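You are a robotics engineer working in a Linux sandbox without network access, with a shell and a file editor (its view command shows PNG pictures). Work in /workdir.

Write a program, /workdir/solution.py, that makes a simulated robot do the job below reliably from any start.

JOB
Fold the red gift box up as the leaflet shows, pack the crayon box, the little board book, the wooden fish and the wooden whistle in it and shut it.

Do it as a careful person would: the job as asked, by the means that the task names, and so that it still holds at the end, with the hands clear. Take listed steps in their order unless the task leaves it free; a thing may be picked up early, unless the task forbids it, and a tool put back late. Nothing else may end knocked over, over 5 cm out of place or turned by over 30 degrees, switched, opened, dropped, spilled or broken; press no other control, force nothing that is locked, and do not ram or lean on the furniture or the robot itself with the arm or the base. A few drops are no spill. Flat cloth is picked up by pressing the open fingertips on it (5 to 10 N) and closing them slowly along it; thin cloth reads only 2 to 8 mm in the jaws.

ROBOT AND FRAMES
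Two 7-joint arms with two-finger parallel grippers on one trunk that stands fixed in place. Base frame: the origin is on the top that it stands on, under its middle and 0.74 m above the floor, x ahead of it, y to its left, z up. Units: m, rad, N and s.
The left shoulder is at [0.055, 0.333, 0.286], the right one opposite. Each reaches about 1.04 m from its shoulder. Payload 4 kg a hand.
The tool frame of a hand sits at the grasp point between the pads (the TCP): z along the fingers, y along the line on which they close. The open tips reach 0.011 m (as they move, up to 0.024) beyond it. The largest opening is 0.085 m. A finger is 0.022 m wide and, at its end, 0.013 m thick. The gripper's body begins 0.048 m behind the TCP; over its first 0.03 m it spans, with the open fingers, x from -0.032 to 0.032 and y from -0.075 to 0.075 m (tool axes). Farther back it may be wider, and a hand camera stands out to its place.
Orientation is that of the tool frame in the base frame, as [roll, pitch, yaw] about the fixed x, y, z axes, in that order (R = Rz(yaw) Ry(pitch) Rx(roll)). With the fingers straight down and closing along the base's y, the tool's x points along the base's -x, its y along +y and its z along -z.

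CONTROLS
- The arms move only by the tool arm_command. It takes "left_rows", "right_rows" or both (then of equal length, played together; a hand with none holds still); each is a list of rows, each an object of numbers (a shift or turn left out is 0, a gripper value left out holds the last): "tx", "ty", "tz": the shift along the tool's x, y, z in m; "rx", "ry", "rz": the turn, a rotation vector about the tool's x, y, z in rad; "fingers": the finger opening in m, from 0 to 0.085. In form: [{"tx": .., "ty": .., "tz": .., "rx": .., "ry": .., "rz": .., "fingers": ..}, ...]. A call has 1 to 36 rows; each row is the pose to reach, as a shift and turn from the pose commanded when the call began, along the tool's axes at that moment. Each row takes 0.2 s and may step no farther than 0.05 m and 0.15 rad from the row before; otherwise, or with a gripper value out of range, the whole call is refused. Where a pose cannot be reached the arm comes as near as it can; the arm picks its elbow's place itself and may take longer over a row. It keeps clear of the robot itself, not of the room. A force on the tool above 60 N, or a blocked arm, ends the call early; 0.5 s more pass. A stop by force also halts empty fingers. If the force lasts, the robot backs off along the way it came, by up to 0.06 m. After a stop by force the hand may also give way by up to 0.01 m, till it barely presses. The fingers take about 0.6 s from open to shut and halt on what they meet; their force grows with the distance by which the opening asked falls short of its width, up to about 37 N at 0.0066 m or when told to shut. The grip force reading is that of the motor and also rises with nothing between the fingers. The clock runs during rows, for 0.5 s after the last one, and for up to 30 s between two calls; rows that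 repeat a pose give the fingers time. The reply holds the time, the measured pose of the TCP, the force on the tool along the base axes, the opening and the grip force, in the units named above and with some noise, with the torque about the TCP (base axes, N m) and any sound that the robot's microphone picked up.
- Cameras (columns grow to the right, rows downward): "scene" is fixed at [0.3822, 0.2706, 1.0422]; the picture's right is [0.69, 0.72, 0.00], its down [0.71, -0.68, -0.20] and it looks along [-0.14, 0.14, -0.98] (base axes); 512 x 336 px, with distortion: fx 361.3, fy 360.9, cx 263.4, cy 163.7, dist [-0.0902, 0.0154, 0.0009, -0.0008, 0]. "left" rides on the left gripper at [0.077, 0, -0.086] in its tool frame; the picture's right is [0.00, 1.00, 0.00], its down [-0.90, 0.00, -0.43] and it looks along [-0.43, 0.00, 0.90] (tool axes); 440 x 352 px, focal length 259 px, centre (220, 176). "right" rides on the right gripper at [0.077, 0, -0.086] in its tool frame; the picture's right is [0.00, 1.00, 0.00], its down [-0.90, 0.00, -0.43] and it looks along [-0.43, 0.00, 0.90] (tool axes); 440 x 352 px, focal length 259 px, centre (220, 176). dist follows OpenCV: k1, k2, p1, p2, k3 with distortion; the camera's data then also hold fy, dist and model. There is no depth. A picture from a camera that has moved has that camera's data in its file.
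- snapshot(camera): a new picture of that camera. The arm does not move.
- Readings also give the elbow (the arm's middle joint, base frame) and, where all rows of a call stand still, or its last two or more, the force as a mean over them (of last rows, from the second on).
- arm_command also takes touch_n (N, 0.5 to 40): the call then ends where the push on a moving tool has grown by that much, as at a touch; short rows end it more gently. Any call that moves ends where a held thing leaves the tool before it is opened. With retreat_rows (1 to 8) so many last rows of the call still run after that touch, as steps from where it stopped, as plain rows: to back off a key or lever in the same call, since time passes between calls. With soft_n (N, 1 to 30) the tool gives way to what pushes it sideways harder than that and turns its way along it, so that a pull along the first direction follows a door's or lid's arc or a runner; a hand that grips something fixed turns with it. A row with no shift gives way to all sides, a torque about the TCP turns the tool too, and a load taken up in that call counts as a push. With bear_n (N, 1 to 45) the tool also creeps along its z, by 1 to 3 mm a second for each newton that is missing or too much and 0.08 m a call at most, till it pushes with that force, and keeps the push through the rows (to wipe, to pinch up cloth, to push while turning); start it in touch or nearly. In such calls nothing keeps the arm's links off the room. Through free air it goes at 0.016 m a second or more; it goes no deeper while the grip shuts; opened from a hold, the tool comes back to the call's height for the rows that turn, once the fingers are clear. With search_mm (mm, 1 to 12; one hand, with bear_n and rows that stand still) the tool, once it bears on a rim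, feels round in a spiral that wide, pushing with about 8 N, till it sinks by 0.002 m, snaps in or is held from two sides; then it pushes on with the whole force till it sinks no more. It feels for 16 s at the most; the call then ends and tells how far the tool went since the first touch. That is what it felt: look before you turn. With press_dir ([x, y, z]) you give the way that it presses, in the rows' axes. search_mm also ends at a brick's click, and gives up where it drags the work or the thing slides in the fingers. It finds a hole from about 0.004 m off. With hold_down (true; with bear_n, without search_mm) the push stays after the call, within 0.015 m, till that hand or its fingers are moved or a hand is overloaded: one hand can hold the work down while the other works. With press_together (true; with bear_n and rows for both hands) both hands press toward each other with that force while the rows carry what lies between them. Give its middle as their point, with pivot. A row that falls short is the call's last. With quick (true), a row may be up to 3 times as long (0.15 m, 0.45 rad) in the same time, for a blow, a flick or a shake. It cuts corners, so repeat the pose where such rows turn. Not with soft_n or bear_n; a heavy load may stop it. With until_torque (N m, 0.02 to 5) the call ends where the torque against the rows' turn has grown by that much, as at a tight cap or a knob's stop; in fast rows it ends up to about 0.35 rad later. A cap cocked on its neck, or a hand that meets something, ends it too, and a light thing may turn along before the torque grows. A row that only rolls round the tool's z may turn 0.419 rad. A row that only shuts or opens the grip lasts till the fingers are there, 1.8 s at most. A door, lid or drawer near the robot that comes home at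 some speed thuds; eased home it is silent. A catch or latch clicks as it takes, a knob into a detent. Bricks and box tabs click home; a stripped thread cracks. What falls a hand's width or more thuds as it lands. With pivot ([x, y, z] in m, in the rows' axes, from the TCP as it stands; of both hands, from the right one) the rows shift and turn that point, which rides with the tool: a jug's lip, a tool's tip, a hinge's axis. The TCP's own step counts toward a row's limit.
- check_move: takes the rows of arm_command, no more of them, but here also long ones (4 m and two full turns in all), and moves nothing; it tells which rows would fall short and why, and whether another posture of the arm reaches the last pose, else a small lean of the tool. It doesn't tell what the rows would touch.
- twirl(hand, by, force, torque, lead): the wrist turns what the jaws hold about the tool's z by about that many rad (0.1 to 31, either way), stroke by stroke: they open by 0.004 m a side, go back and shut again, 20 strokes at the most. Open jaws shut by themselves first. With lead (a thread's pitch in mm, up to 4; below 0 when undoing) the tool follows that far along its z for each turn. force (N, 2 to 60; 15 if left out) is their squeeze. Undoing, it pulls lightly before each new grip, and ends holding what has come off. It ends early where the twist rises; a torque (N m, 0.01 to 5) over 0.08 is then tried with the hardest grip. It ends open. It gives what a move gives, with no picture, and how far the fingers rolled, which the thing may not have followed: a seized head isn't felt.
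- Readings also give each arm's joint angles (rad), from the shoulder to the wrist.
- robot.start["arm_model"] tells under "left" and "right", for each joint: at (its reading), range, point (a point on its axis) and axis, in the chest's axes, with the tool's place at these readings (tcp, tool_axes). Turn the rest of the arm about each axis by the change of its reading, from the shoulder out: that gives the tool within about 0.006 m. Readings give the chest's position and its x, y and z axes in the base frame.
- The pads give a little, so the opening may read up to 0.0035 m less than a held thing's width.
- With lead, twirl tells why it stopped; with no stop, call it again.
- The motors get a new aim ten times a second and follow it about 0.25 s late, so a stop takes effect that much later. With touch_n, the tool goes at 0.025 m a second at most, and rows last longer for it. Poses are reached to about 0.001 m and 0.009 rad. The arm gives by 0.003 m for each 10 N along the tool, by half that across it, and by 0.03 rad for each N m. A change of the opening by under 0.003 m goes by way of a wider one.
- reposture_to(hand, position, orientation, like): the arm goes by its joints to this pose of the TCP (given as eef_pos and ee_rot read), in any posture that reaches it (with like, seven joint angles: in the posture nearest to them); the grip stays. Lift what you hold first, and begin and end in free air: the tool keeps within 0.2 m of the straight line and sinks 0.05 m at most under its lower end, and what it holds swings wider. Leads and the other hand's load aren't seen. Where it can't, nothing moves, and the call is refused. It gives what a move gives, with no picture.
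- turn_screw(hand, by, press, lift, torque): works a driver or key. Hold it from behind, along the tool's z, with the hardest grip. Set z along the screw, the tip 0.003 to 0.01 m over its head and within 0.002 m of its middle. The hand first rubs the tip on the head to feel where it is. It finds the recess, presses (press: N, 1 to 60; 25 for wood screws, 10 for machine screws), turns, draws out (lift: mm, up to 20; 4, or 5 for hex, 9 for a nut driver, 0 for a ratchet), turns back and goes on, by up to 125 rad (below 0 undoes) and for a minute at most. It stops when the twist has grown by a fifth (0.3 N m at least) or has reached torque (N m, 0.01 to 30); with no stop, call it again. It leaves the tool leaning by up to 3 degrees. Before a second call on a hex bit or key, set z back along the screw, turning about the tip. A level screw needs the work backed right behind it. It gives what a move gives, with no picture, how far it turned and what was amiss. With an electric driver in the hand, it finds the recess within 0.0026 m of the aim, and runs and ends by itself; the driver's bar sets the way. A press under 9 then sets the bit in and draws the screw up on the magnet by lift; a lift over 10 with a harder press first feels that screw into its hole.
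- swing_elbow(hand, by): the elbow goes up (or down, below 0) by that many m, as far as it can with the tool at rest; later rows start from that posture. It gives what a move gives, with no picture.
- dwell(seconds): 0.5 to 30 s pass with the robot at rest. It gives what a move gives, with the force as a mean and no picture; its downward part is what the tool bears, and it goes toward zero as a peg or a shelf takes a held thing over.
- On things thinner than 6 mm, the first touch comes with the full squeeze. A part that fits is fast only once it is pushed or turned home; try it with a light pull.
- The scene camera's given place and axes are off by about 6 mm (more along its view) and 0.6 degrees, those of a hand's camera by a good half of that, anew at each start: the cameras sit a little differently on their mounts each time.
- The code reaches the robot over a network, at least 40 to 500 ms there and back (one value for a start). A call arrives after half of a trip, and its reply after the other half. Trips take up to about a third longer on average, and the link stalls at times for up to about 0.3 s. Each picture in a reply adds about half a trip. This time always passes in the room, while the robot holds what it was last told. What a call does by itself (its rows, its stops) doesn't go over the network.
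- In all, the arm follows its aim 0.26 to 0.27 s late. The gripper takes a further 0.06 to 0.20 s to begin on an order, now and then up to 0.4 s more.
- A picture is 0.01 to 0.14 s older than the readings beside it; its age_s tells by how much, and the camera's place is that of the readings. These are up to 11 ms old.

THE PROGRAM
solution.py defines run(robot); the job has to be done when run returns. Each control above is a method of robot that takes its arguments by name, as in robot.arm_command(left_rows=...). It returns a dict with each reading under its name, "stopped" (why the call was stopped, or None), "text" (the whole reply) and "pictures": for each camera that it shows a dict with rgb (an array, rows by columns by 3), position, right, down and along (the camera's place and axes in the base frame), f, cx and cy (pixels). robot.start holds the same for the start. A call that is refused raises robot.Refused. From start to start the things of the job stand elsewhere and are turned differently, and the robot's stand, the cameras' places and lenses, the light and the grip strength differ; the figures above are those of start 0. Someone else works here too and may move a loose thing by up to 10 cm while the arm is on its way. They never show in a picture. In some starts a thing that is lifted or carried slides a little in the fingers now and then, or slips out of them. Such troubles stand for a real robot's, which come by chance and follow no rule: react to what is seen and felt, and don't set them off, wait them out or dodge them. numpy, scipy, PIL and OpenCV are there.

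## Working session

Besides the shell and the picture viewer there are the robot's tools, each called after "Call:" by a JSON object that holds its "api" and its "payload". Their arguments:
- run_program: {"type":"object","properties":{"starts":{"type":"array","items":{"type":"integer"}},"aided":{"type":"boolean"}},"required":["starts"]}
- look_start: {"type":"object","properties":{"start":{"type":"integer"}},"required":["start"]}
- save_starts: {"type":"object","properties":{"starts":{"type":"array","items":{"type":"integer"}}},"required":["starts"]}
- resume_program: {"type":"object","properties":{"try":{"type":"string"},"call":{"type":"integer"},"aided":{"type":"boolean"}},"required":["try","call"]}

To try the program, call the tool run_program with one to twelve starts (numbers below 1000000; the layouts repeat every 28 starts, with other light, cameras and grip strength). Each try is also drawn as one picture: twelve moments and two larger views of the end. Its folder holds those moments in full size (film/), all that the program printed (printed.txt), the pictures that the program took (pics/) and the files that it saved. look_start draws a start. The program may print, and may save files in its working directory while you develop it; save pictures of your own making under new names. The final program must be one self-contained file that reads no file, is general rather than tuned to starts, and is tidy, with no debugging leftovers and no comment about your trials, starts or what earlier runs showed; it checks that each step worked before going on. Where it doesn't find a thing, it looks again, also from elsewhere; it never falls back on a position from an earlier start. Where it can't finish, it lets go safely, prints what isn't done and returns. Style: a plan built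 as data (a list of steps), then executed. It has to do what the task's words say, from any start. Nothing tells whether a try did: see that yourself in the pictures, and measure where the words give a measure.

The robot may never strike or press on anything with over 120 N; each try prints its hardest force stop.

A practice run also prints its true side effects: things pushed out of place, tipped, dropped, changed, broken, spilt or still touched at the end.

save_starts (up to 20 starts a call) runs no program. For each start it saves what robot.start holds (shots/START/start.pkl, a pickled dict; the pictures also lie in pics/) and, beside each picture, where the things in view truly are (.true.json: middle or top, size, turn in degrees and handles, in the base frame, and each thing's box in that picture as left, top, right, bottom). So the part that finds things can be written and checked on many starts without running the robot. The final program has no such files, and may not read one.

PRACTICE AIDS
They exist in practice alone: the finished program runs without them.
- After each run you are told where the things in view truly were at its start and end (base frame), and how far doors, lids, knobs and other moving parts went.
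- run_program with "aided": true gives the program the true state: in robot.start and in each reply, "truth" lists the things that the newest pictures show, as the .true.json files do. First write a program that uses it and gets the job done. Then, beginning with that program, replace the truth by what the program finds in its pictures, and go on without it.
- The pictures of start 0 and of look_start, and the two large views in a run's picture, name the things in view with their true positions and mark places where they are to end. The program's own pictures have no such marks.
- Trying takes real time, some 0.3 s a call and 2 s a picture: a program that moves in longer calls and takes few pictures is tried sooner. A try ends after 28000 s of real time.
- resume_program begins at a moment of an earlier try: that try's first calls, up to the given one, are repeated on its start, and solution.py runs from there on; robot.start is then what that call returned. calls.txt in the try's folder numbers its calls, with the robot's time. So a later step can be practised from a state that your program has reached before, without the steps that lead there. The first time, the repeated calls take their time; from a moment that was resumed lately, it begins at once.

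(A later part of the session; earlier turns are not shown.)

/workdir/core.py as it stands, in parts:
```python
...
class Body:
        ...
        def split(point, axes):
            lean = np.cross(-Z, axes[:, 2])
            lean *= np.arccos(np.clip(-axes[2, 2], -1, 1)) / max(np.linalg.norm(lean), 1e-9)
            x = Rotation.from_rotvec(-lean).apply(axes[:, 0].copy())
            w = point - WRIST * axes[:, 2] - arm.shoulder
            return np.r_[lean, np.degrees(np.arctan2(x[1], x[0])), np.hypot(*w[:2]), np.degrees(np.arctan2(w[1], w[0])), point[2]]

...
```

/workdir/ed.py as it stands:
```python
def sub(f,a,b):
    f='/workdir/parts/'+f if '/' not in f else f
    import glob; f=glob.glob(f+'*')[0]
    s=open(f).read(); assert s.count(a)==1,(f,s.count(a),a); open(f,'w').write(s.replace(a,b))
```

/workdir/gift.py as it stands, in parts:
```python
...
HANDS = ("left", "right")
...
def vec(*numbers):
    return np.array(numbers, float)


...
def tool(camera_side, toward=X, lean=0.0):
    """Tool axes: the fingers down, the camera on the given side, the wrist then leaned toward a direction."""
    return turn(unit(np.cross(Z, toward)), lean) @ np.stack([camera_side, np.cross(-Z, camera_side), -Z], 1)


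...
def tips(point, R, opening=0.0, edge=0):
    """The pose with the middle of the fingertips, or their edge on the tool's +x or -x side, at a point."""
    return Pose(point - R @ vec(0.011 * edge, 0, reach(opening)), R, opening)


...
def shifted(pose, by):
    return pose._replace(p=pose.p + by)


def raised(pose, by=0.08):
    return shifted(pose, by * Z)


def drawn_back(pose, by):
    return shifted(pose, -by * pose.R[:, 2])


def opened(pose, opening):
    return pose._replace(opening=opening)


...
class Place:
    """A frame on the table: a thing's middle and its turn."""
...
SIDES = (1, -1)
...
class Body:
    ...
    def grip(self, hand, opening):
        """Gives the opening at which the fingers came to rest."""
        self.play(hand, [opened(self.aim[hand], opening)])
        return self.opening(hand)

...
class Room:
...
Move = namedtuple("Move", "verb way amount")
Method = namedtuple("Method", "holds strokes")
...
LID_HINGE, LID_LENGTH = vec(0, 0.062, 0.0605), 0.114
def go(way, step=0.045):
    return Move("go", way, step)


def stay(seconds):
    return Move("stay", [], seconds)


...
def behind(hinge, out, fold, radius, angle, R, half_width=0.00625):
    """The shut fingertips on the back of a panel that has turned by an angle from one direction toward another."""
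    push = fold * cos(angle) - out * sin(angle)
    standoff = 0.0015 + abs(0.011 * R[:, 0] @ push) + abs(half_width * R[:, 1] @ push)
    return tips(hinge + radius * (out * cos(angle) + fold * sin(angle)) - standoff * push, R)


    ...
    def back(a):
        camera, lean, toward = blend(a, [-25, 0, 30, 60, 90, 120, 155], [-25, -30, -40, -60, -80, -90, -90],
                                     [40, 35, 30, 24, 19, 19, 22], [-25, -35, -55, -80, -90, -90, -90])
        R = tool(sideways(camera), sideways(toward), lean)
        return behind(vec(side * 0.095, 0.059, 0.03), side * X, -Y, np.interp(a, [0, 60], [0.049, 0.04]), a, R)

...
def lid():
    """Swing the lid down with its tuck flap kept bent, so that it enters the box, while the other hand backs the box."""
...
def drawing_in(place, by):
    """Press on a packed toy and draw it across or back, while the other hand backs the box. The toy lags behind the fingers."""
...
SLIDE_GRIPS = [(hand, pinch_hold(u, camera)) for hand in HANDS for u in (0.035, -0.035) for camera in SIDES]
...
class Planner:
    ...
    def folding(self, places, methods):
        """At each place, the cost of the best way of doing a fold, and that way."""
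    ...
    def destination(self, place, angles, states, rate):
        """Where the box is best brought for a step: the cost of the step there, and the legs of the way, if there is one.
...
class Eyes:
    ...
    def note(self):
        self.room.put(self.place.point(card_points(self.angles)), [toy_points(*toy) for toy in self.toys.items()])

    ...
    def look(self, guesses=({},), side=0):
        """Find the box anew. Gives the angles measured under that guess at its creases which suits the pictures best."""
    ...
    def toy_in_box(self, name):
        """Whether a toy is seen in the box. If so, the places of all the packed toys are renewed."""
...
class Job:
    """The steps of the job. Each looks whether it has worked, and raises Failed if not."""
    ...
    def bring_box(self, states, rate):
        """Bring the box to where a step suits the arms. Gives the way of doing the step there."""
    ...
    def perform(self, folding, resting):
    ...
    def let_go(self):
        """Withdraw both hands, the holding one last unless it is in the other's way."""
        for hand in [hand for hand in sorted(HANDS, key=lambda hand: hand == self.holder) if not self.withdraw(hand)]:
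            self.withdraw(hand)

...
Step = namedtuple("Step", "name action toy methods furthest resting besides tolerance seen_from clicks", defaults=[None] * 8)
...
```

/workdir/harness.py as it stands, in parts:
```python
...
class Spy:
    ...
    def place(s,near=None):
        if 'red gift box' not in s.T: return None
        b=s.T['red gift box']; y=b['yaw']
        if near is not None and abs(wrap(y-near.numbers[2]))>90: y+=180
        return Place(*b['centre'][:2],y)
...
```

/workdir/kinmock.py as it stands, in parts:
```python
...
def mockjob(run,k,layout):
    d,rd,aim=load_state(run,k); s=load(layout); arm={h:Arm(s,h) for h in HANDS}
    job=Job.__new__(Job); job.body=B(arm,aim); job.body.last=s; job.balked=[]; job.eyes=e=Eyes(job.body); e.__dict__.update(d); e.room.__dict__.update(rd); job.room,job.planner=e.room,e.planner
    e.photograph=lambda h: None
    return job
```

```bash
cd /workdir && sed -n 268,283p parts/9a_job.py; cat parts/1_geometry.py | sed -n 1,178p; cat kinmock.py; nproc; uptime
```

```text
            raise Failed("the card is not between the fingers")

    def lower(self, hand, pose):
        if self.body.feel(hand, pose):
            raise Failed("the fingers met something on their way down")

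    def take_hold(self, hand, hold):
        above, pose = self.eyes.place.way(hold.way)
        self.holder = hand
        self.body.travel(hand, above, self.room)
        if hold.verb == "stop":
            return self.body.move(hand, [pose], 0.01)
        self.eyes.check_box(hand)
        if hold.verb == "press":
            return self.body.press(hand, pose, hold.amount)
        self.body.move(hand, [drawn_back(pose, 0.05)])
"""Fold the red gift box, pack the four toys in it and shut it.

The box is described in its own frame: u to its right, v toward its lid, z up from the table.
Lengths are in metres and angles in degrees unless a name or a comment says otherwise.
"""
from collections import namedtuple
from contextlib import suppress
from itertools import product

import cv2
import numpy as np
from scipy import ndimage
from scipy.sparse import csr_matrix
from scipy.sparse.csgraph import dijkstra
from scipy.spatial import cKDTree
from scipy.spatial.transform import Rotation

# ------------------------------------------------------------------------------------------------ geometry
X, Y, Z = np.eye(3)
HANDS = ("left", "right")
OPEN = 0.085
Pose = namedtuple("Pose", "p R opening")


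class Failed(Exception):
    """Something could not be done."""


class Blocked(Failed):
    """A hand could not get to a place, though it met nothing."""


def vec(*numbers):
    return np.array(numbers, float)


def norm(v):
    return np.sqrt(np.einsum("...i,...i", v, v))


def unit(v):
    return v / np.maximum(norm(v), 1e-12)[..., None]


def cos(degrees):
    return np.cos(np.radians(degrees))


def sin(degrees):
    return np.sin(np.radians(degrees))


def wrap(degrees):
    return (degrees + 180.0) % 360.0 - 180.0


def heading(degrees):
    return vec(cos(degrees), sin(degrees), 0)


def matrix(vectors):
    """The rotations of rotation vectors (..., 3) in rad."""
    vectors = np.array(vectors, float)
    return Rotation.from_rotvec(vectors.reshape(-1, 3)).as_matrix().reshape(*vectors.shape, 3)


def rotvec(R):
    return Rotation.from_matrix(R).as_rotvec()


def turn(axis, degrees):
    return matrix(np.radians(degrees)[..., None] * axis)


def other(hand):
    return HANDS[1 - HANDS.index(hand)]


def tool(camera_side, toward=X, lean=0.0):
    """Tool axes: the fingers down, the camera on the given side, the wrist then leaned toward a direction."""
    return turn(unit(np.cross(Z, toward)), lean) @ np.stack([camera_side, np.cross(-Z, camera_side), -Z], 1)


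def reach(opening):
    """How far the fingertips stand out beyond the TCP."""
    return np.sqrt(0.057 ** 2 - (opening / 2 - 0.0058) ** 2) - 0.0328


def tips(point, R, opening=0.0, edge=0):
    """The pose with the middle of the fingertips, or their edge on the tool's +x or -x side, at a point."""
    return Pose(point - R @ vec(0.011 * edge, 0, reach(opening)), R, opening)


def finger_ends(pose, back=0.0):
    """The corners (4, 3) of the fingers' backs at their tips, or so far behind them."""
    return pose.p + np.array([(x, y * (pose.opening / 2 + 0.006), reach(pose.opening) - back) for x in (-0.011, 0.011) for y in (-1, 1)]) @ pose.R.T


def shifted(pose, by):
    return pose._replace(p=pose.p + by)


def raised(pose, by=0.08):
    return shifted(pose, by * Z)


def drawn_back(pose, by):
    return shifted(pose, -by * pose.R[:, 2])


def opened(pose, opening):
    return pose._replace(opening=opening)


def spun(way):
    """The same way with the camera on the other side."""
    return [pose._replace(R=pose.R * vec(-1, -1, 1)) for pose in way]


def arrays(way):
    return np.array([pose.p for pose in way]), np.array([pose.R for pose in way])


def densify(way, step=0.045, angle=0.135):
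    """The poses along a way after its first, no farther apart than a step and an angle (rad)."""
    poses = []
    for a, b in zip(way, way[1:]):
        twist = rotvec(a.R.T @ b.R)
        count = max(1, int(np.ceil(max(norm(b.p - a.p) / step, norm(twist) / angle))))
        poses += [Pose(a.p + (b.p - a.p) * t, a.R @ matrix(twist * t), b.opening) for t in np.arange(1, count + 1) / count]
    return poses


def thinned(way, step, angle):
    """A way without the poses that lie within a step and an angle (rad) of the one before."""
    kept = way[:1]
    for pose in way[1:-1]:
        if norm(pose.p - kept[-1].p) > step or norm(rotvec(kept[-1].R.T @ pose.R)) > angle:
            kept.append(pose)
    return kept + way[1:][-1:]


class Place:
    """A frame on the table: a thing's middle and its turn."""

    def __init__(self, x, y, yaw):
        self.numbers = vec(x, y, wrap(yaw))
        self.p, self.R = vec(x, y, 0), turn(Z, yaw)

    def point(self, local):
        return local @ self.R.T + self.p

    def local(self, point):
        return (point - self.p) @ self.R

    def pose(self, pose):
        return Pose(self.point(pose.p), self.R @ pose.R, pose.opening)

    def way(self, poses):
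        return [self.pose(pose) for pose in poses]


def at_places(places, points):
    """Points (n, 3) of a thing's frame in the base frame, for each of its places (m, 3)."""
    return points @ np.swapaxes(turn(Z, places[:, 2]), 1, 2) + (places * vec(1, 1, 0))[:, None]


def from_places(places, points):
    """Points (..., 3) of the base frame in a thing's frame, for each of its places (m, 3)."""
    local = (points.reshape(-1, 3) - (places * vec(1, 1, 0))[:, None]) @ turn(Z, places[:, 2])
    return local.reshape(len(places), *points.shape)


def way_at_places(places, way):
    P, R = arrays(way)
    return at_places(places, P), turn(Z, places[:, 2])[:, None] @ R


from t6 import *
class B(Body):
    def __init__(s,arm,aim): s.arm=arm; s.aim=dict(aim); s.dice=np.random.default_rng(0); s.clicked=False
    def balls(s,h): return s.arm[h].along(*arrays([s.aim[h]]))[1][0]
    def pose(s,h): return s.aim[h]
    def raise_elbow(s,h): pass
    def move(s,h,way,*a,**k): s.aim[h]=way[-1]
    def travel(s,h,goal,room,carrying=False):
        t=time.time()
        try: Body.travel(s,h,goal,room,carrying); ok='ok'
        except Failed: ok='FAIL'; raise
        finally:
            bl=s.arm[h].along(*arrays([goal]))[1][0]
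            if s.verbose: print('   travel',h,goal.p,'j0 %.0f'%np.degrees(s.arm[h].chart(goal)[4]),ok,'trunk %.3f(%d) gap %.3f room %.3f'%(s.arm[h].from_trunk(bl).min(),s.arm[h].from_trunk(bl).argmin(),gap(bl,s.balls(other(h))).min(),room.clearance(bl).min()),'%.1fs'%(time.time()-t))
    verbose=True
class _R: pass
def mockjob(run,k,layout):
    d,rd,aim=load_state(run,k); s=load(layout); arm={h:Arm(s,h) for h in HANDS}
    job=Job.__new__(Job); job.body=B(arm,aim); job.body.last=s; job.balked=[]; job.eyes=e=Eyes(job.body); e.__dict__.update(d); e.room.__dict__.update(rd); job.room,job.planner=e.room,e.planner
    e.photograph=lambda h: None
    return job
2
 07:27:20 up 14:49,  0 users,  load average: 0.26, 0.74, 2.08
```

```bash
cd /workdir && cmp solution.py solution_085.py && echo same && diff -rq parts parts_085 && echo parts same; ls runs/085_start194 | head
```

```text
same
parts same
calls.txt
film
film.png
pics
printed.txt
solution.py
```

```bash
cd /workdir && for d in runs/062_start26 runs/062_start0 runs/063_start54 runs/081_start82; do echo == $d; sed -n '/STEP 2 /,/END 2 /p' $d/log.txt | cut -c1-200 | head -30; done; echo; a=$(grep -m1 'STEP 2 ' runs/081_start82/log.txt | sed 's/\].*//;s/\[//'); b=$(grep -m1 'END 2 ' runs/081_start82/log.txt | sed 's/\].*//;s/\[//'); awk -v a=$a -v b=$b '{n=$1; gsub(/[][]/,"",n); if (n+0>=a && n+0<=b) print}' runs/081_start82/trace.txt | tail -32 | cut -c1-140
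```

```text
== runs/062_start26
[78] STEP 2 raise the back wall
[78]   destination 1.91 right 6 -> [ 0.285   0.3719 54.7952] ; left 6 -> [ 0.41    0.4719 44.7952] (11s)
[81]   check_box q=0.87 d=[-1.2 -1.3] -0.6 err(u,v,yaw) -0.1 -0.1 -0.2 
[84]   nip right 0.0029 
[93]   check_box q=0.82 d=[ 0.8 -2.1] -0.4 err(u,v,yaw) -2.9 0.4 -0.2 
[96]   nip left 0.0030 
[104]       fit q=1.00 mis=2601 
[104]   look [ 0.412  0.473 44.802] err(u,v,yaw) -0.1 0.0 -0.2 |  | T  
[104]   bring_box [ 0.4119  0.473  44.8017] left cost 1.53 lying 0.44 (13s)
[109]   check_box q=1.00 d=[-0.7  0.2] 0.1 err(u,v,yaw) -0.1 0.0 -0.2 
[121]   wait 30  
[123]    STOP stopped in row 3 (right hand): the held thing left the tool; the commanded pose is now the measured one
[131]       fit q=0.45 mis=31147 lbe=5
[131]       fit q=0.18 mis=43143 rfe=-5 b=90
[131]       fit q=0.99 mis=2330 
[131]       fit q=0.99 mis=2330 
[131]   look [ 0.414  0.475 44.776] err(u,v,yaw) -0.4 0.1 -0.2 |  | T  
[131] PRINT Could not raise the back wall: the card did not stay folded
[135]       fit q=0.42 mis=31853 rbe=5 lbe=5
[135]       fit q=0.16 mis=42711 
[135]       fit q=0.98 mis=2408 
[135]       fit q=0.98 mis=2408 
[135]   look [ 0.414  0.475 44.754] err(u,v,yaw) -0.4 0.1 -0.2 |  | T  
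[135]   destination 2.00  (10s)
[135]   bring_box [ 0.4137  0.4748 44.7538] left cost 1.55 lying 0.45 (10s)
[138]   check_box q=1.00 d=[-0.6  0.4] 0.0 err(u,v,yaw) -0.4 0.1 -0.2 
[149]   wait 30 rbe=-28 bw=147 l=3 lbe=-28 llw=-15 tf=4 
[151]    STOP stopped in row 3 (right hand): the held thing left the tool; the commanded pose is now the measured one
[159]       fit q=0.91 mis=3231 b=91
[159]       fit q=0.68 mis=8900 b=87 rbe=-13 lbe=-13
== runs/062_start0
[72] STEP 2 raise the back wall
[72]   destination 0.32 right 14 -> [  0.2425  -0.0055 -40.7371] (8s)
[76]   check_box q=0.95 d=[-1.7 -1.8] -0.7 err(u,v,yaw) -0.6 0.3 0.3 
[79]   nip right 0.0031 
[89]       fit q=1.00 mis=1700 
[89]   look [  0.241  -0.007 -41.13 ] err(u,v,yaw) -0.1 -1.6 -0.1 |  | T  
[89]   bring_box [  0.2409  -0.0071 -41.1296] left cost 0.18 lying 0.14 (10s)
[92]   check_box q=0.96 d=[-1.1  0.3] -0.0 err(u,v,yaw) -0.1 -1.6 -0.1 
[102]   wait 30 lbe=-30 bw=148 rbe=-30 tf=4 
[104]    STOP stopped in row 3 (right hand): the held thing left the tool; the commanded pose is now the measured one
[109]       fit q=0.95 mis=2237 b=89
[109]       fit q=0.95 mis=2522 b=88 rbe=-12 lbe=-15
[109]       fit q=0.54 mis=12048 b=-54 rbe=-9 lbe=-15
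[109]   look [  0.238  -0.01  -39.801] err(u,v,yaw) -1.0 -0.5 0.2 |  | T lbe=-14 bw=88 rbe=-14 
[109] END 2 True cpu 13 pics 25 t 352
== runs/063_start54
[87] STEP 2 raise the back wall
[87]   destination 100.00  (7s)
[87]   destination 2.54 right 23 -> [  0.394   -0.2977 152.5378] 
[87]   setting_aside crayon box 101.19 left [0.3648 0.7072 0.0308] 
[90]   spot_toy crayon box [  0.0252  -0.1226 144.    ] err 0.3 -1.8 yaw 1 scores [0.71 0.78] 
[90] PRINT Could not raise the back wall: the crayon box is not where it can be taken up
[98]       fit q=0.66 mis=22601 b=76 rbe=-7
[98]       fit q=0.56 mis=24215 lfe=-4 rbe=-8 lbe=-48
[98]       fit q=0.67 mis=13934 b=24 lbe=-13
[98]       fit q=0.15 mis=32642 
[98]       fit q=0.97 mis=4065 
[98]   look [ 0.169  0.227 32.572] err(u,v,yaw) 0.3 0.1 0.6 |  | T  
[98]   destination 100.00  (6s)
[98]   destination 2.54 right 23 -> [  0.3941  -0.2977 152.5717] (5s)
[98]   setting_aside board book 0.00 left [0.5055 0.6526 0.0294] 
[102]   spot_toy board book [ 0.2291 -0.0783  6.    ] err -0.1 -0.7 yaw 1 scores [0.59 0.69] 
[102]   setting_aside board book 0.00 left [0.5055 0.6526 0.0294] 
[105]   holds True 0.0538 
[111]   holds True 0.0538 
[118]   spot_toy board book [ 0.5092  0.6504 60.    ] err -0.4 -0.0 yaw 0 scores [0.8  0.83] 
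[118]   setting_aside wooden fish 0.11 left [0.393  0.7049 0.0321] 
[122]   spot_toy wooden fish [  0.2931  -0.3093 -18.    ] err -6.5 0.4 yaw 1 scores [0.8  0.74] 
[122]   setting_aside wooden fish 0.09 left [0.393  0.7049 0.0321] 
[125]   holds True 0.0359 
[131]   holds True 0.0359 
[138]   spot_toy wooden fish [  0.3884   0.7113 120.    ] err -6.8 0.9 yaw 2 scores [0.87 0.84] 
[138]   setting_aside wooden whistle 0.67 left [0.45  0.56  0.034] 
[141]   spot_toy wooden whistle [ 0.3241 -0.0153 45.    ] err -1.2 0.3 yaw 0 scores [0.67 0.75] 
[141]   setting_aside wooden whistle 0.67 left [0.45  0.56  0.034] 
[144]   holds True 0.0200 
== runs/081_start82
[150] STEP 2 raise the back wall
[150]   destination 100.00  (7s)
[150]   destination 2.41 right 24 -> [  0.3899  -0.2875 162.1457] (5s)
[150]   setting_aside board book 0.03 left [0.4526 0.6455 0.0294] 
[157]   spot_toy board book [ 0.2286 -0.0785  6.    ] err 0.3 -0.6 yaw 1 scores [0.52 0.6 ] 
[157]   setting_aside board book 0.03 left [0.4526 0.6455 0.0294] 
[160]   holds True 0.0541 
[165]   holds True 0.0541 
[172]   spot_toy board book [ 0.449   0.6472 30.    ] err 1.3 0.2 yaw -1 scores [0.78 0.84] 
[172]   setting_aside wooden fish 0.37 left [0.5349 0.563  0.0321] 
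[177]   spot_toy wooden fish [  0.2936  -0.3095 -18.    ] err -7.1 0.3 yaw 1 scores [0.84 0.76] 
[177]   setting_aside wooden fish 0.28 left [0.5349 0.563  0.0321] 
[180]   holds True 0.0359 
[185]   holds True 0.0359 
[193]   spot_toy wooden fish [  0.5403   0.5577 -30.    ] err -6.7 1.1 yaw 0 scores [0.87 0.84] 
[193]   setting_aside wooden whistle 0.81 left [0.33  0.62  0.034] 
[197]   spot_toy wooden whistle [ 0.3226 -0.0155 45.    ] err -0.1 -0.6 yaw 0 scores [0.77 0.88] 
[197]   setting_aside wooden whistle 0.77 left [0.33  0.62  0.034] 
[200]   holds False 0.0001 
[205]   spot_toy wooden whistle [ 0.2958  0.0271 45.    ] err 0.1 -0.2 yaw 0 scores [0.6 0.7] 
[205] PRINT Could not raise the back wall: the wooden whistle is not between the fingers
[211]       fit q=0.72 mis=26462 b=93 rbe=-5 lbe=-11
[211]       fit q=0.52 mis=27176 b=89 rbe=-10 lbe=-33
[211]       fit q=0.50 mis=19547 b=51 rbe=-21 lbe=-16
[211]       fit q=0.12 mis=26975 
[211]       fit q=0.96 mis=4478 
[211]   look [ 0.14   0.287 32.131] err(u,v,yaw) -1.4 -0.0 0.1 |  | T  
[211]   destination 100.00  (6s)
[211]   destination 2.42 right 24 -> [  0.3899  -0.2878 162.1312] 
[211]   setting_aside wooden whistle 0.38 left [0.33  0.62  0.034] 

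[279] r -68 -391 34 o2.9 F(0 1 4) Fo(0 0 -1)   -393.9 224.4 75.2
[280] r -71 -554 34 o2.9 F(-1 1 2) Fo(-1 0 0)   -411.9 468.3 50.2
[281] r 35 -60 34 o2.9 F(2 0 2) Fo(0 0 0)   -1.3 0.9 0.2
[282] r 34 -60 35 o34.0 F(0 0 -1) Fo(0 0 0) fw=86  -1.3 0.9 0.2
[283] r 37 -57 146 o34.0 F(0 1 0) Fo(0 0 -1)   -1.3 0.9 0.2
[285] r 70 3 297 o34.0 F(0 -1 1) Fo(-1 0 1)   -1.3 0.9 0.2
[287] r -72 -5 296 o34.0 F(0 0 0) Fo(1 0 0)   -1.3 0.9 0.2
[288] r -70 -2 298 o34.0 F(0 -1 0) Fo(0 -1 0)   -1.3 0.9 0.2
[290] r 96 11 318 o34.0 F(-1 1 -1) Fo(0 0 0)   0.4 0.7 0.0
[291] l 184 0 122 o60.1 F(0 0 1) Fo(1 0 1)   0.4 0.7 0.0
[293] l 184 -1 127 o60.1 F(0 0 0) Fo(0 0 -1)   0.4 0.7 0.0
[295] l 186 1 11 o60.1 F(0 -1 0) Fo(1 0 0)   0.4 0.7 0.0
[296] l 184 -1 6 o60.1 F(1 0 4) Fo(-1 0 0)   0.4 0.7 0.0
[297] l 184 0 5 o62.8 F(5 -6 30) Fo(0 1 0)   0.4 0.7 0.0
[298] l 184 -0 5 o62.2 F(3 -5 30) Fo(-1 0 0)   0.4 0.7 0.0
[299] l 184 -1 5 o62.2 F(3 -4 30) Fo(0 -1 -1)   0.4 0.7 0.0
[300] r 52 306 104 o0.0 F(0 -1 0) Fo(3 -3 30)   0.4 0.7 0.0
[301] r 50 306 11 o0.0 F(-2 0 0) Fo(3 -3 29)   0.4 0.7 0.0
[302] r 52 309 -29 o0.0 F(0 0 0) Fo(2 -3 31)   0.4 0.7 0.0
[303] r 49 283 -29 o0.0 F(0 -1 0) Fo(2 -4 31)   0.4 0.7 0.0
[304] r 52 177 180 o0.0 F(1 1 0) Fo(2 -3 29) l=13 tf=4  0.4 0.7 0.0
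[305] r 0 32 31 o0.0 F(5 11 24) Fo(3 -3 30) rbe=-5 bw=141 l=1 lbe=-5  0.4 0.7 0.0
[306] r -0 28 26 o0.0 F(2 3 11) Fo(2 -3 30) rbe=-28 bw=148 lbe=-28  0.4 0.7 0.0
[307] r -1 171 145 o0.0 F(0 0 0) Fo(2 -4 30) rbe=-13 bw=88 tf=1  0.4 0.7 0.0
[308] l 189 -3 38 o61.5 F(-1 2 4) Fo(0 0 0)   0.1 1.6 0.0 STOP
[309] l 186 -2 124 o60.9 F(0 0 0) Fo(0 1 0)   0.1 1.6 0.0
[310] l 271 -474 307 o60.9 F(0 0 0) Fo(0 0 0) lbe=-13  0.1 1.6 0.0
[311] l 185 -504 325 o60.9 F(0 -1 0) Fo(0 0 0)   0.1 1.6 0.0
[312] l 182 -502 321 o60.9 F(0 1 -1) Fo(1 1 0)   0.1 1.6 0.0
[313] r 67 23 292 o0.0 F(0 1 0) Fo(1 0 -1)   0.1 1.6 0.0
[314] r 70 3 296 o0.0 F(0 -1 -1) Fo(0 0 0)   0.1 1.6 0.0
[316] r -71 -3 297 o0.0 F(0 0 0) Fo(-1 0 0)   0.1 1.6 0.0
```

```bash
cd /workdir && sed -n 150,190p runs/085_start194/calls.txt | cut -c1-220; ls runs/085_start194/pics | tr '\n' ' ' | sed 's/[0-9]*_[a-z]*.json //g'
```

```text
150 423.5 s arm_command
151 424.3 s arm_command
152 424.3 s snapshot
153 430.2 s arm_command
154 430.2 s snapshot
155 446.8 s arm_command
156 446.8 s snapshot
157 448.4 s arm_command
158 451.0 s arm_command
159 452.2 s arm_command
160 455.0 s arm_command
161 455.8 s arm_command
162 457.4 s arm_command
163 458.8 s arm_command
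164 460.9 s arm_command
165 461.0 s snapshot
166 466.9 s arm_command
167 466.9 s snapshot
168 473.5 s arm_command
169 481.6 s arm_command
170 483.8 s arm_command
171 484.6 s arm_command
172 484.7 s snapshot
173 486.0 s arm_command
174 488.8 s arm_command
175 490.0 s arm_command
176 493.9 s arm_command
177 498.6 s arm_command
178 509.2 s dwell
179 512.3 s arm_command
180 514.1 s arm_command
181 514.9 s arm_command
182 518.7 s arm_command
183 529.2 s dwell
184 531.4 s arm_command
185 532.2 s arm_command
186 533.2 s arm_command
187 534.4 s arm_command
188 542.3 s arm_command
189 544.5 s arm_command
190 546.9 s arm_command
000_left.png 000_right.png 000_scene.png 006_left.png 008_left.png 011_left.png 013_left.png 016_left.png 018_right.png 020_right.png 023_right.png 025_right.png 028_right.png 031_left.png 036_right.png 040_left.png 045_right.png 063_left.png 068_left.png 086_left.png 091_left.png 095_left.png 117_left.png 120_left.png 128_right.png 140_left.png 150_left.png 152_left.png 158_right.png 184_left.png 186_left.png 189_left.png 198_left.png 200_left.png 206_right.png 228_left.png 230_left.png 234_left.png 246_right.png 258_left.png 260_left.png 262_left.png 286_left.png 289_left.png 293_right.png 305_left.png 307_left.png 314_right.png 357_left.png 359_left.png 361_left.png 363_left.png 369_right.png 408_left.png 410_left.png 413_left.png 422_left.png 424_left.png 427_left.png 458_left.png 461_left.png 465_right.png 478_left.png 481_left.png 493_left.png 496_left.png 498_left.png 504_left.png 506_left.png 514_left.png 527_left.png 530_left.png 532_left.png 535_left.png 541_left.png 554_left.png 556_left.png 558_left.png 561_left.png 569_left.png 580_left.png 582_left.png 584_left.png 586_left.png 594_left.png 605_left.png 607_left.png 609_left.png 612_left.png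 620_left.png 
```

```bash
cd /workdir && head -3 runs/085_start194/calls.txt; python - <<'E'
import glob
for d in sorted(glob.glob('runs/08[35]_*')):
    L=[l.split() for l in open(d+'/calls.txt') if l[0].isdigit()]
    t=[float(l[1]) for l in L]; n=[l[3] for l in L]
    for i in range(1,len(L)):
        if n[i]=='dwell' and t[i]-t[i-1]>28:
            j=max(k for k in range(i) if n[k]=='snapshot')
            print(d,L[j][0],L[i][0],' '.join('%.1f'%(t[k]-t[k-1]) for k in range(j+1,i)))
E
```

```text
1 0.8 s arm_command
2 1.6 s arm_command
3 4.0 s swing_elbow
runs/083_start145 115 127 1.9 1.5 2.2 1.6 1.6 3.6 1.4 2.9 2.2 3.6 3.7
runs/083_start152 114 126 2.0 1.5 1.6 1.7 1.7 3.6 1.5 2.9 1.5 3.7 3.7
runs/083_start155 112 123 1.6 1.2 2.0 1.4 3.4 1.2 2.7 1.3 3.6 3.4
runs/083_start157 78 90 2.0 1.7 1.8 1.7 1.8 3.7 1.6 3.0 1.6 3.7 3.8
runs/083_start160 97 109 1.8 1.4 2.1 1.6 1.2 3.5 1.5 2.8 1.4 3.5 3.6
runs/083_start164 112 125 2.0 1.6 1.7 1.8 1.8 3.6 1.2 1.7 2.9 1.8 3.7 3.7
runs/083_start166 118 132 1.8 1.5 1.5 1.6 1.5 6.2 1.6 0.9 2.1 2.1 2.3 3.9 4.6
runs/083_start166 149 161 1.8 1.5 1.5 1.5 1.6 6.0 1.5 2.1 2.2 3.1 3.8
runs/083_start167 153 164 1.8 1.4 2.4 1.6 3.5 1.4 2.8 1.4 3.8 3.6
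runs/085_start168 96 107 1.8 1.3 1.5 1.5 3.5 1.3 2.7 1.3 3.6 3.5
runs/085_start173 130 141 1.7 1.3 1.5 1.6 3.4 1.4 2.7 1.3 3.5 3.6
runs/085_start174 173 185 2.3 1.2 1.3 1.4 1.4 5.7 1.3 2.6 1.1 3.5 3.4
runs/085_start177 174 186 2.4 1.4 2.0 1.4 1.4 3.5 1.2 2.5 1.2 3.4 3.5
runs/085_start179 115 126 2.1 1.6 1.7 1.8 3.6 1.5 2.9 1.5 3.7 3.7
runs/085_start181 116 128 1.4 1.2 1.9 1.4 3.2 1.2 1.2 2.6 1.2 3.3 3.4
runs/085_start184 80 91 1.5 1.2 1.4 1.4 3.2 1.2 2.6 1.2 3.4 3.4
runs/085_start187 93 104 2.0 1.4 2.1 1.5 3.5 1.5 2.8 1.3 3.6 3.6
runs/085_start193 101 114 1.6 1.3 1.5 1.5 1.5 3.4 0.9 1.3 2.7 1.3 3.6 3.5
runs/085_start194 129 143 2.3 1.4 1.3 1.4 1.4 5.9 1.5 1.2 1.8 2.0 1.2 3.1 3.6
```

```bash
cd /workdir && grep -hE '^\[[0-9]+\] [lr] -?9[3-7] -1[3-7] 1[0-4] ' runs/084_start1{42,44,48,56}/trace.txt | cut -c1-90 | head -24; ls runs/08[24]_*/state_6.pkl | wc -l; cat t35.py | head -40; cat ed.py build.py
```

```text
[242] r 95 -15 14 o9.2 F(-5 -1 10) Fo(2 1 4)   0.5 1.4 0.2
[243] r 94 -15 14 o9.2 F(-5 -3 10) Fo(2 1 5)   1.4 1.7 0.2
[245] r 96 -15 11 o30.2 F(0 -1 0) Fo(2 0 6)   1.4 1.7 0.2
[294] l -94 -14 14 o9.5 F(3 0 11) Fo(-4 1 2) lwt=74 liw=106  -2.0 -0.9 -0.3
[295] l -94 -14 13 o9.5 F(3 -1 8) Fo(-3 1 2)   -2.0 -0.9 -0.3
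[296] l -93 -14 13 o9.5 F(4 -1 8) Fo(-2 1 3) lwt=77 liw=103  -1.7 0.1 -0.3
[298] l -94 -15 10 o29.9 F(0 0 0) Fo(-1 0 0)   -2.9 -0.7 -0.3
[225] l 95 -15 11 o30.1 F(-1 0 0) Fo(1 0 5)   -2.8 -0.2 -0.3
[277] l -95 -13 11 o29.8 F(-1 0 0) Fo(2 -1 6)   0.5 0.2 -0.5
[219] l 95 -15 11 o16.0 F(0 0 0) Fo(1 1 4) riw=100 rwt=79  0.1 -0.4 -0.6
[220] l 95 -15 14 o9.3 F(0 0 -4) Fo(1 -1 4)   -0.9 -0.6 0.4
[221] l 95 -15 12 o30.4 F(0 -1 0) Fo(2 0 4)   0.1 -0.4 0.4
[273] l -96 -16 12 o29.6 F(0 0 -1) Fo(0 0 4)   -0.9 0.3 -0.0
[222] l 96 -16 12 o9.5 F(-4 3 22) Fo(-1 0 5) riw=98 rwt=82  -0.7 0.8 0.4
[223] l 96 -16 11 o29.7 F(0 0 1) Fo(1 0 3)   0.2 0.3 0.4
[273] l -96 -14 13 o9.1 F(4 -3 26) Fo(0 -1 11) liw=100 lwt=81  0.2 0.5 -0.1
[274] l -94 -15 11 o29.8 F(0 0 1) Fo(-3 -1 5) liw=98  0.2 0.5 -0.1
20
from kinmock import *
from t15 import pic,pics_of
def dbt(A): return {n:15 if n in('lid','back') else 5 if n in A else 1 for n in CREASES}
f={n.split('/')[-1].split('_')[0]:n for n in pics_of('085_start194')}
lens={h:np.zeros(7) for h in HANDS}
for pair,k in ((('150','152'),2),(('184','186'),3),(('198','200'),3),(('228','230'),4),(('258','260'),4),(('286','289'),5)):
    A={}
    for s in PLAN[1:k]: A.update({**s.resting,**s.besides})
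    ps=[pic(f[x],lens) for x in pair]
    mid=np.mean([p.position+p.axes[:,2]*p.position[2]/-p.axes[2,2] for p in ps],0)
    pl=search_card(ps,mid,.1,A)
    r=max([fit_card(ps,Place(*pl.numbers+(0,0,a)),A,dbt(A)) for a in (0,180)],key=lambda r:r[2]); print(pair,r[0].numbers,round(r[2],2),{k:round(v) for k,v in r[1].items() if k in('lid','back','tuck')},flush=True)
def sub(f,a,b):
    f='/workdir/parts/'+f if '/' not in f else f
    import glob; f=glob.glob(f+'*')[0]
    s=open(f).read(); assert s.count(a)==1,(f,s.count(a),a); open(f,'w').write(s.replace(a,b))
import glob,sys
src=''.join(open(f).read() for f in sorted(glob.glob('/workdir/parts/[0-9]*.py'))).rstrip()+'\n'
open('/workdir/gift.py','w').write(src)
if len(sys.argv)>1: open('/workdir/solution.py','w').write(src)
print(len(src.split('\n')),'lines')
```

```bash
cd /workdir && python - <<'E'
from ed import sub
sub('7_','''def press_hold(point,''','''def wall_hold(side, lean):
    """A locked side wall in the jaws, with the wrist leaned away from the lid."""
    pose = opened(tips(vec(side * 0.095, -0.015, 0.037), tool(-Y, -Y, lean)), 0.034)
    return Move("pinch", [drawn_back(pose, 0.11), pose], 0.0)


def press_hold(point,''')
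sub('7_','''def twisting(way, keep):''','''def lid_righting(side, lean):
    """Push a lid that leans forward (or back, below 0) by its wing, as far past upright as it will spring back."""
    def stroke(camera):
        way = [behind(LID_HINGE + side * 0.117 * X, Z, np.sign(lean) * Y, 0.075, a, tool(camera * side * X, side * X, 12))
               for a in np.linspace(-abs(lean) - 20, min(14 + 0.7 * abs(lean), 32), 8)]
        start = shifted(way[0], side * 0.05 * X)
        return [go([raised(start, 0.05), start, way[0]]), go(way, 0.008), stay(3), go(way[::-1], 0.015), go([start, raised(start, 0.05)])]

    return Method([wall_hold(-side, a) for a in (20, 35)], [[stroke(camera) for camera in SIDES]])


def twisting(way, keep):''')
sub('9a','if not 0.001 < self.body.grip(hand, 0.0) < 0.007:','if not 0.001 < self.body.grip(hand, 0.0) < 0.011:')
sub('9a','''    def takings(self, name, box_stays''','''    def lid_lean(self):
        """Look how far the lid leans forward on the finished tray. A lean that matters is kept in mind."""
        angles = self.eyes.look([{"lid": guess} for guess in (self.eyes.angles.get("lid", 0), 20, -20)])
        lean = angles["lid"] + angles["back"] - self.eyes.angles["back"]
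        if abs(lean) > UPRIGHT or "lid" in self.eyes.angles:
            self.eyes.angles["lid"] = lean
            self.eyes.note()
        return lean

    def right_lid(self, step, again):
        """Push the lid upright if its crease has been bent on the way. The job may still be done with what lean is left."""
        lean = self.lid_lean()
        for attempt in range(4):
            if abs(lean) <= UPRIGHT:
                return
            try:
                self.apply([lid_righting(side, lean) for side in SIDES])
            except Failed as trouble:
                print(f"Could not {step.name}: {trouble}")
                self.let_go()
            lean = self.lid_lean()

    def takings(self, name, box_stays''')
sub('9a','''    def folded_right(self''','''    def apply(self, methods):
        """Do one of some methods that leave the card as it is, where that suits the arms."""
        self.perform(self.bring_box([self.eyes.angles], lambda places: self.planner.folding(places, methods)), {})

    def folded_right(self''')
sub('9a','''        eyes, method = self.eyes, drawing_in(self.eyes.packed[name], by)
        self.perform(self.bring_box([eyes.angles], lambda places: self.planner.folding(places, [method])), {})
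        eyes.packed[name] = Place(*eyes.packed[name].numbers + by)
        if not eyes.toy_in_box(name):''','''        self.apply([drawing_in(self.eyes.packed[name], by)])
        self.eyes.packed[name] = Place(*self.eyes.packed[name].numbers + by)
        if not self.eyes.toy_in_box(name):''')
sub('9a','''        if lost_at_box and self.eyes.toy_in_box(name):
            return
''','''        if lost_at_box and self.eyes.toy_in_box(name):
            return
        if again and not lost_at_box:
            self.eyes.look()
''')
sub('9a','''BROKEN = 20  # a crease that rests at more than this needs no twist
''','''BROKEN = 20  # a crease that rests at more than this needs no twist
UPRIGHT = 6  # a lid that leans no more than this is out of the hands' way
''')
sub('9b','''    *[Step(f"pack the''','''    Step("stand the lid upright", Job.right_lid),
    *[Step(f"pack the''')
E
python build.py && cat > t36.py <<'E'
from kinmock import *
import glob,sys
for d in sorted(glob.glob('runs/08[24]_*/state_6.pkl'))[int(sys.argv[1])::2]:
    run=d.split('/')[1]; L=int(run.split('start')[1])%28
    job=mockjob(run,6,L); e=job.eyes; out=[]
    for lean in (16,-12):
        e.angles['lid']=lean; e.note(); M=[lid_righting(s,lean) for s in SIDES]
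        rate=lambda P: job.planner.folding(P,M)
        here=rate(e.place.numbers[None])[0][0]
        t=time.time(); c,legs=job.planner.destination(e.place,e.angles,[e.angles],rate)
        out.append('lean %d here %.1f best %.1f legs %s %.0fs'%(lean,here,c,None if legs is None else [len(l[2]) for l in legs],time.time()-t))
    print(run,L,' | '.join(out),flush=True)
E
(timeout 400 python t36.py 0 > /tmp/a0 2>&1 &  timeout 400 python t36.py 1 > /tmp/a1 2>&1; wait); cat /tmp/a0 /tmp/a1
```

```text
2129 lines
082_start112 0 lean 16 here 102.8 best 0.0 legs [3] 6s | lean -12 here 1.6 best 0.0 legs [4] 7s
082_start115 3 lean 16 here 101.8 best 0.0 legs [4] 6s | lean -12 here 1.5 best 0.0 legs [4] 6s
082_start121 9 lean 16 here 101.2 best 0.0 legs [2] 7s | lean -12 here 1.1 best 0.0 legs [2] 7s
082_start123 11 lean 16 here 102.9 best 0.0 legs [3] 7s | lean -12 here 1.3 best 0.0 legs [4] 6s
082_start131 19 lean 16 here 101.3 best 0.0 legs [9] 6s | lean -12 here 101.3 best 0.0 legs [10] 6s
084_start142 2 lean 16 here 0.1 best 0.1 legs [] 6s | lean -12 here 101.4 best 0.1 legs [4] 7s
084_start146 6 lean 16 here 0.5 best 0.0 legs [2] 6s | lean -12 here 102.3 best 0.0 legs [3] 6s
084_start153 13 lean 16 here 103.1 best 0.0 legs [9] 6s | lean -12 here 2.5 best 0.0 legs [9] 6s
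084_start158 18 lean 16 here 101.4 best 0.1 legs [3] 6s | lean -12 here 101.4 best 0.0 legs [10] 6s
084_start162 22 lean 16 here 0.9 best 0.0 legs [10] 6s | lean -12 here 0.9 best 0.0 legs [10] 6s
082_start113 1 lean 16 here 0.6 best 0.1 legs [3] 5s | lean -12 here 101.6 best 0.1 legs [3] 5s
082_start119 7 lean 16 here 0.5 best 0.0 legs [9] 6s | lean -12 here 101.4 best 0.0 legs [10] 6s
082_start122 10 lean 16 here 101.3 best 0.1 legs [3] 6s | lean -12 here 101.3 best 0.0 legs [16] 7s
082_start126 14 lean 16 here 101.3 best 0.1 legs [2] 8s | lean -12 here 101.3 best 0.0 legs [10] 6s
082_start137 25 lean 16 here 101.2 best 0.0 legs [8] 6s | lean -12 here 101.2 best 0.0 legs [9] 5s
084_start144 4 lean 16 here 103.4 best 0.0 legs [5] 6s | lean -12 here 1.5 best 0.0 legs [5] 6s
084_start148 8 lean 16 here 101.5 best 0.0 legs [3] 7s | lean -12 here 1.3 best 0.0 legs [5] 7s
084_start156 16 lean 16 here 101.6 best 0.0 legs [3] 6s | lean -12 here 0.8 best 0.0 legs [4] 7s
084_start161 21 lean 16 here 0.9 best 0.1 legs [2] 6s | lean -12 here 101.5 best 0.1 legs [2] 6s
084_start163 23 lean 16 here 0.9 best 0.0 legs [2] 7s | lean -12 here 1.2 best 0.0 legs [2] 7s
```

```bash
cd /workdir && python - <<'E'
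from ed import sub
sub('8_','''DRAG_GRIPS =''','''WALL_GRIPS = [(hand, wall_hold(side, lean)) for hand in HANDS for side in SIDES for lean in (20, 35)]
DRAG_GRIPS =''')
sub('8_','''        Each leg is a hand, its hold and places. The box is slid by its front wall; flat card is dragged and not turned.
''','''        Each leg is a hand, its hold and places. The box is slid by its front wall, or by a side wall if the lid leans over
        that; flat card is dragged and not turned.
''')
sub('8_','''        grips, turns = (SLIDE_GRIPS, np.arange(0, 360, 10)) if''','''        walls = WALL_GRIPS if 10 < angles.get("lid", 0) < 40 else SLIDE_GRIPS
        grips, turns = (walls, np.arange(0, 360, 10)) if''')
sub('9a','"""Take the box by its front wall and slide it through some places."""','"""Take the box by a wall and slide it through some places."""')
E
python build.py && (timeout 400 python t36.py 0 > /tmp/a0 2>&1 &  timeout 400 python t36.py 1 > /tmp/a1 2>&1; wait); cat /tmp/a0 /tmp/a1 | cut -d'|' -f1
```

```text
2132 lines
082_start112 0 lean 16 here 102.8 best 0.0 legs [3] 8s 
082_start115 3 lean 16 here 101.8 best 0.0 legs [4] 9s 
082_start121 9 lean 16 here 101.2 best 0.0 legs [2] 8s 
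082_start123 11 lean 16 here 102.9 best 0.0 legs [3] 6s 
082_start131 19 lean 16 here 101.3 best 0.0 legs [9] 6s 
084_start142 2 lean 16 here 0.1 best 0.1 legs [] 6s 
084_start146 6 lean 16 here 0.5 best 0.0 legs [2] 5s 
084_start153 13 lean 16 here 103.1 best 0.0 legs [9] 6s 
084_start158 18 lean 16 here 101.4 best 0.1 legs [3] 8s 
084_start162 22 lean 16 here 0.9 best 0.0 legs [10] 6s 
082_start113 1 lean 16 here 0.6 best 0.1 legs [3] 6s 
082_start119 7 lean 16 here 0.5 best 0.0 legs [9] 7s 
082_start122 10 lean 16 here 101.3 best 0.1 legs [3] 8s 
082_start126 14 lean 16 here 101.3 best 0.1 legs [2] 7s 
082_start137 25 lean 16 here 101.2 best 0.0 legs [8] 5s 
084_start144 4 lean 16 here 103.4 best 0.0 legs [5] 5s 
084_start148 8 lean 16 here 101.5 best 0.0 legs [3] 6s 
084_start156 16 lean 16 here 101.6 best 0.0 legs [3] 8s 
084_start161 21 lean 16 here 0.9 best 0.1 legs [2] 9s 
084_start163 23 lean 16 here 0.9 best 0.0 legs [2] 11s 
```

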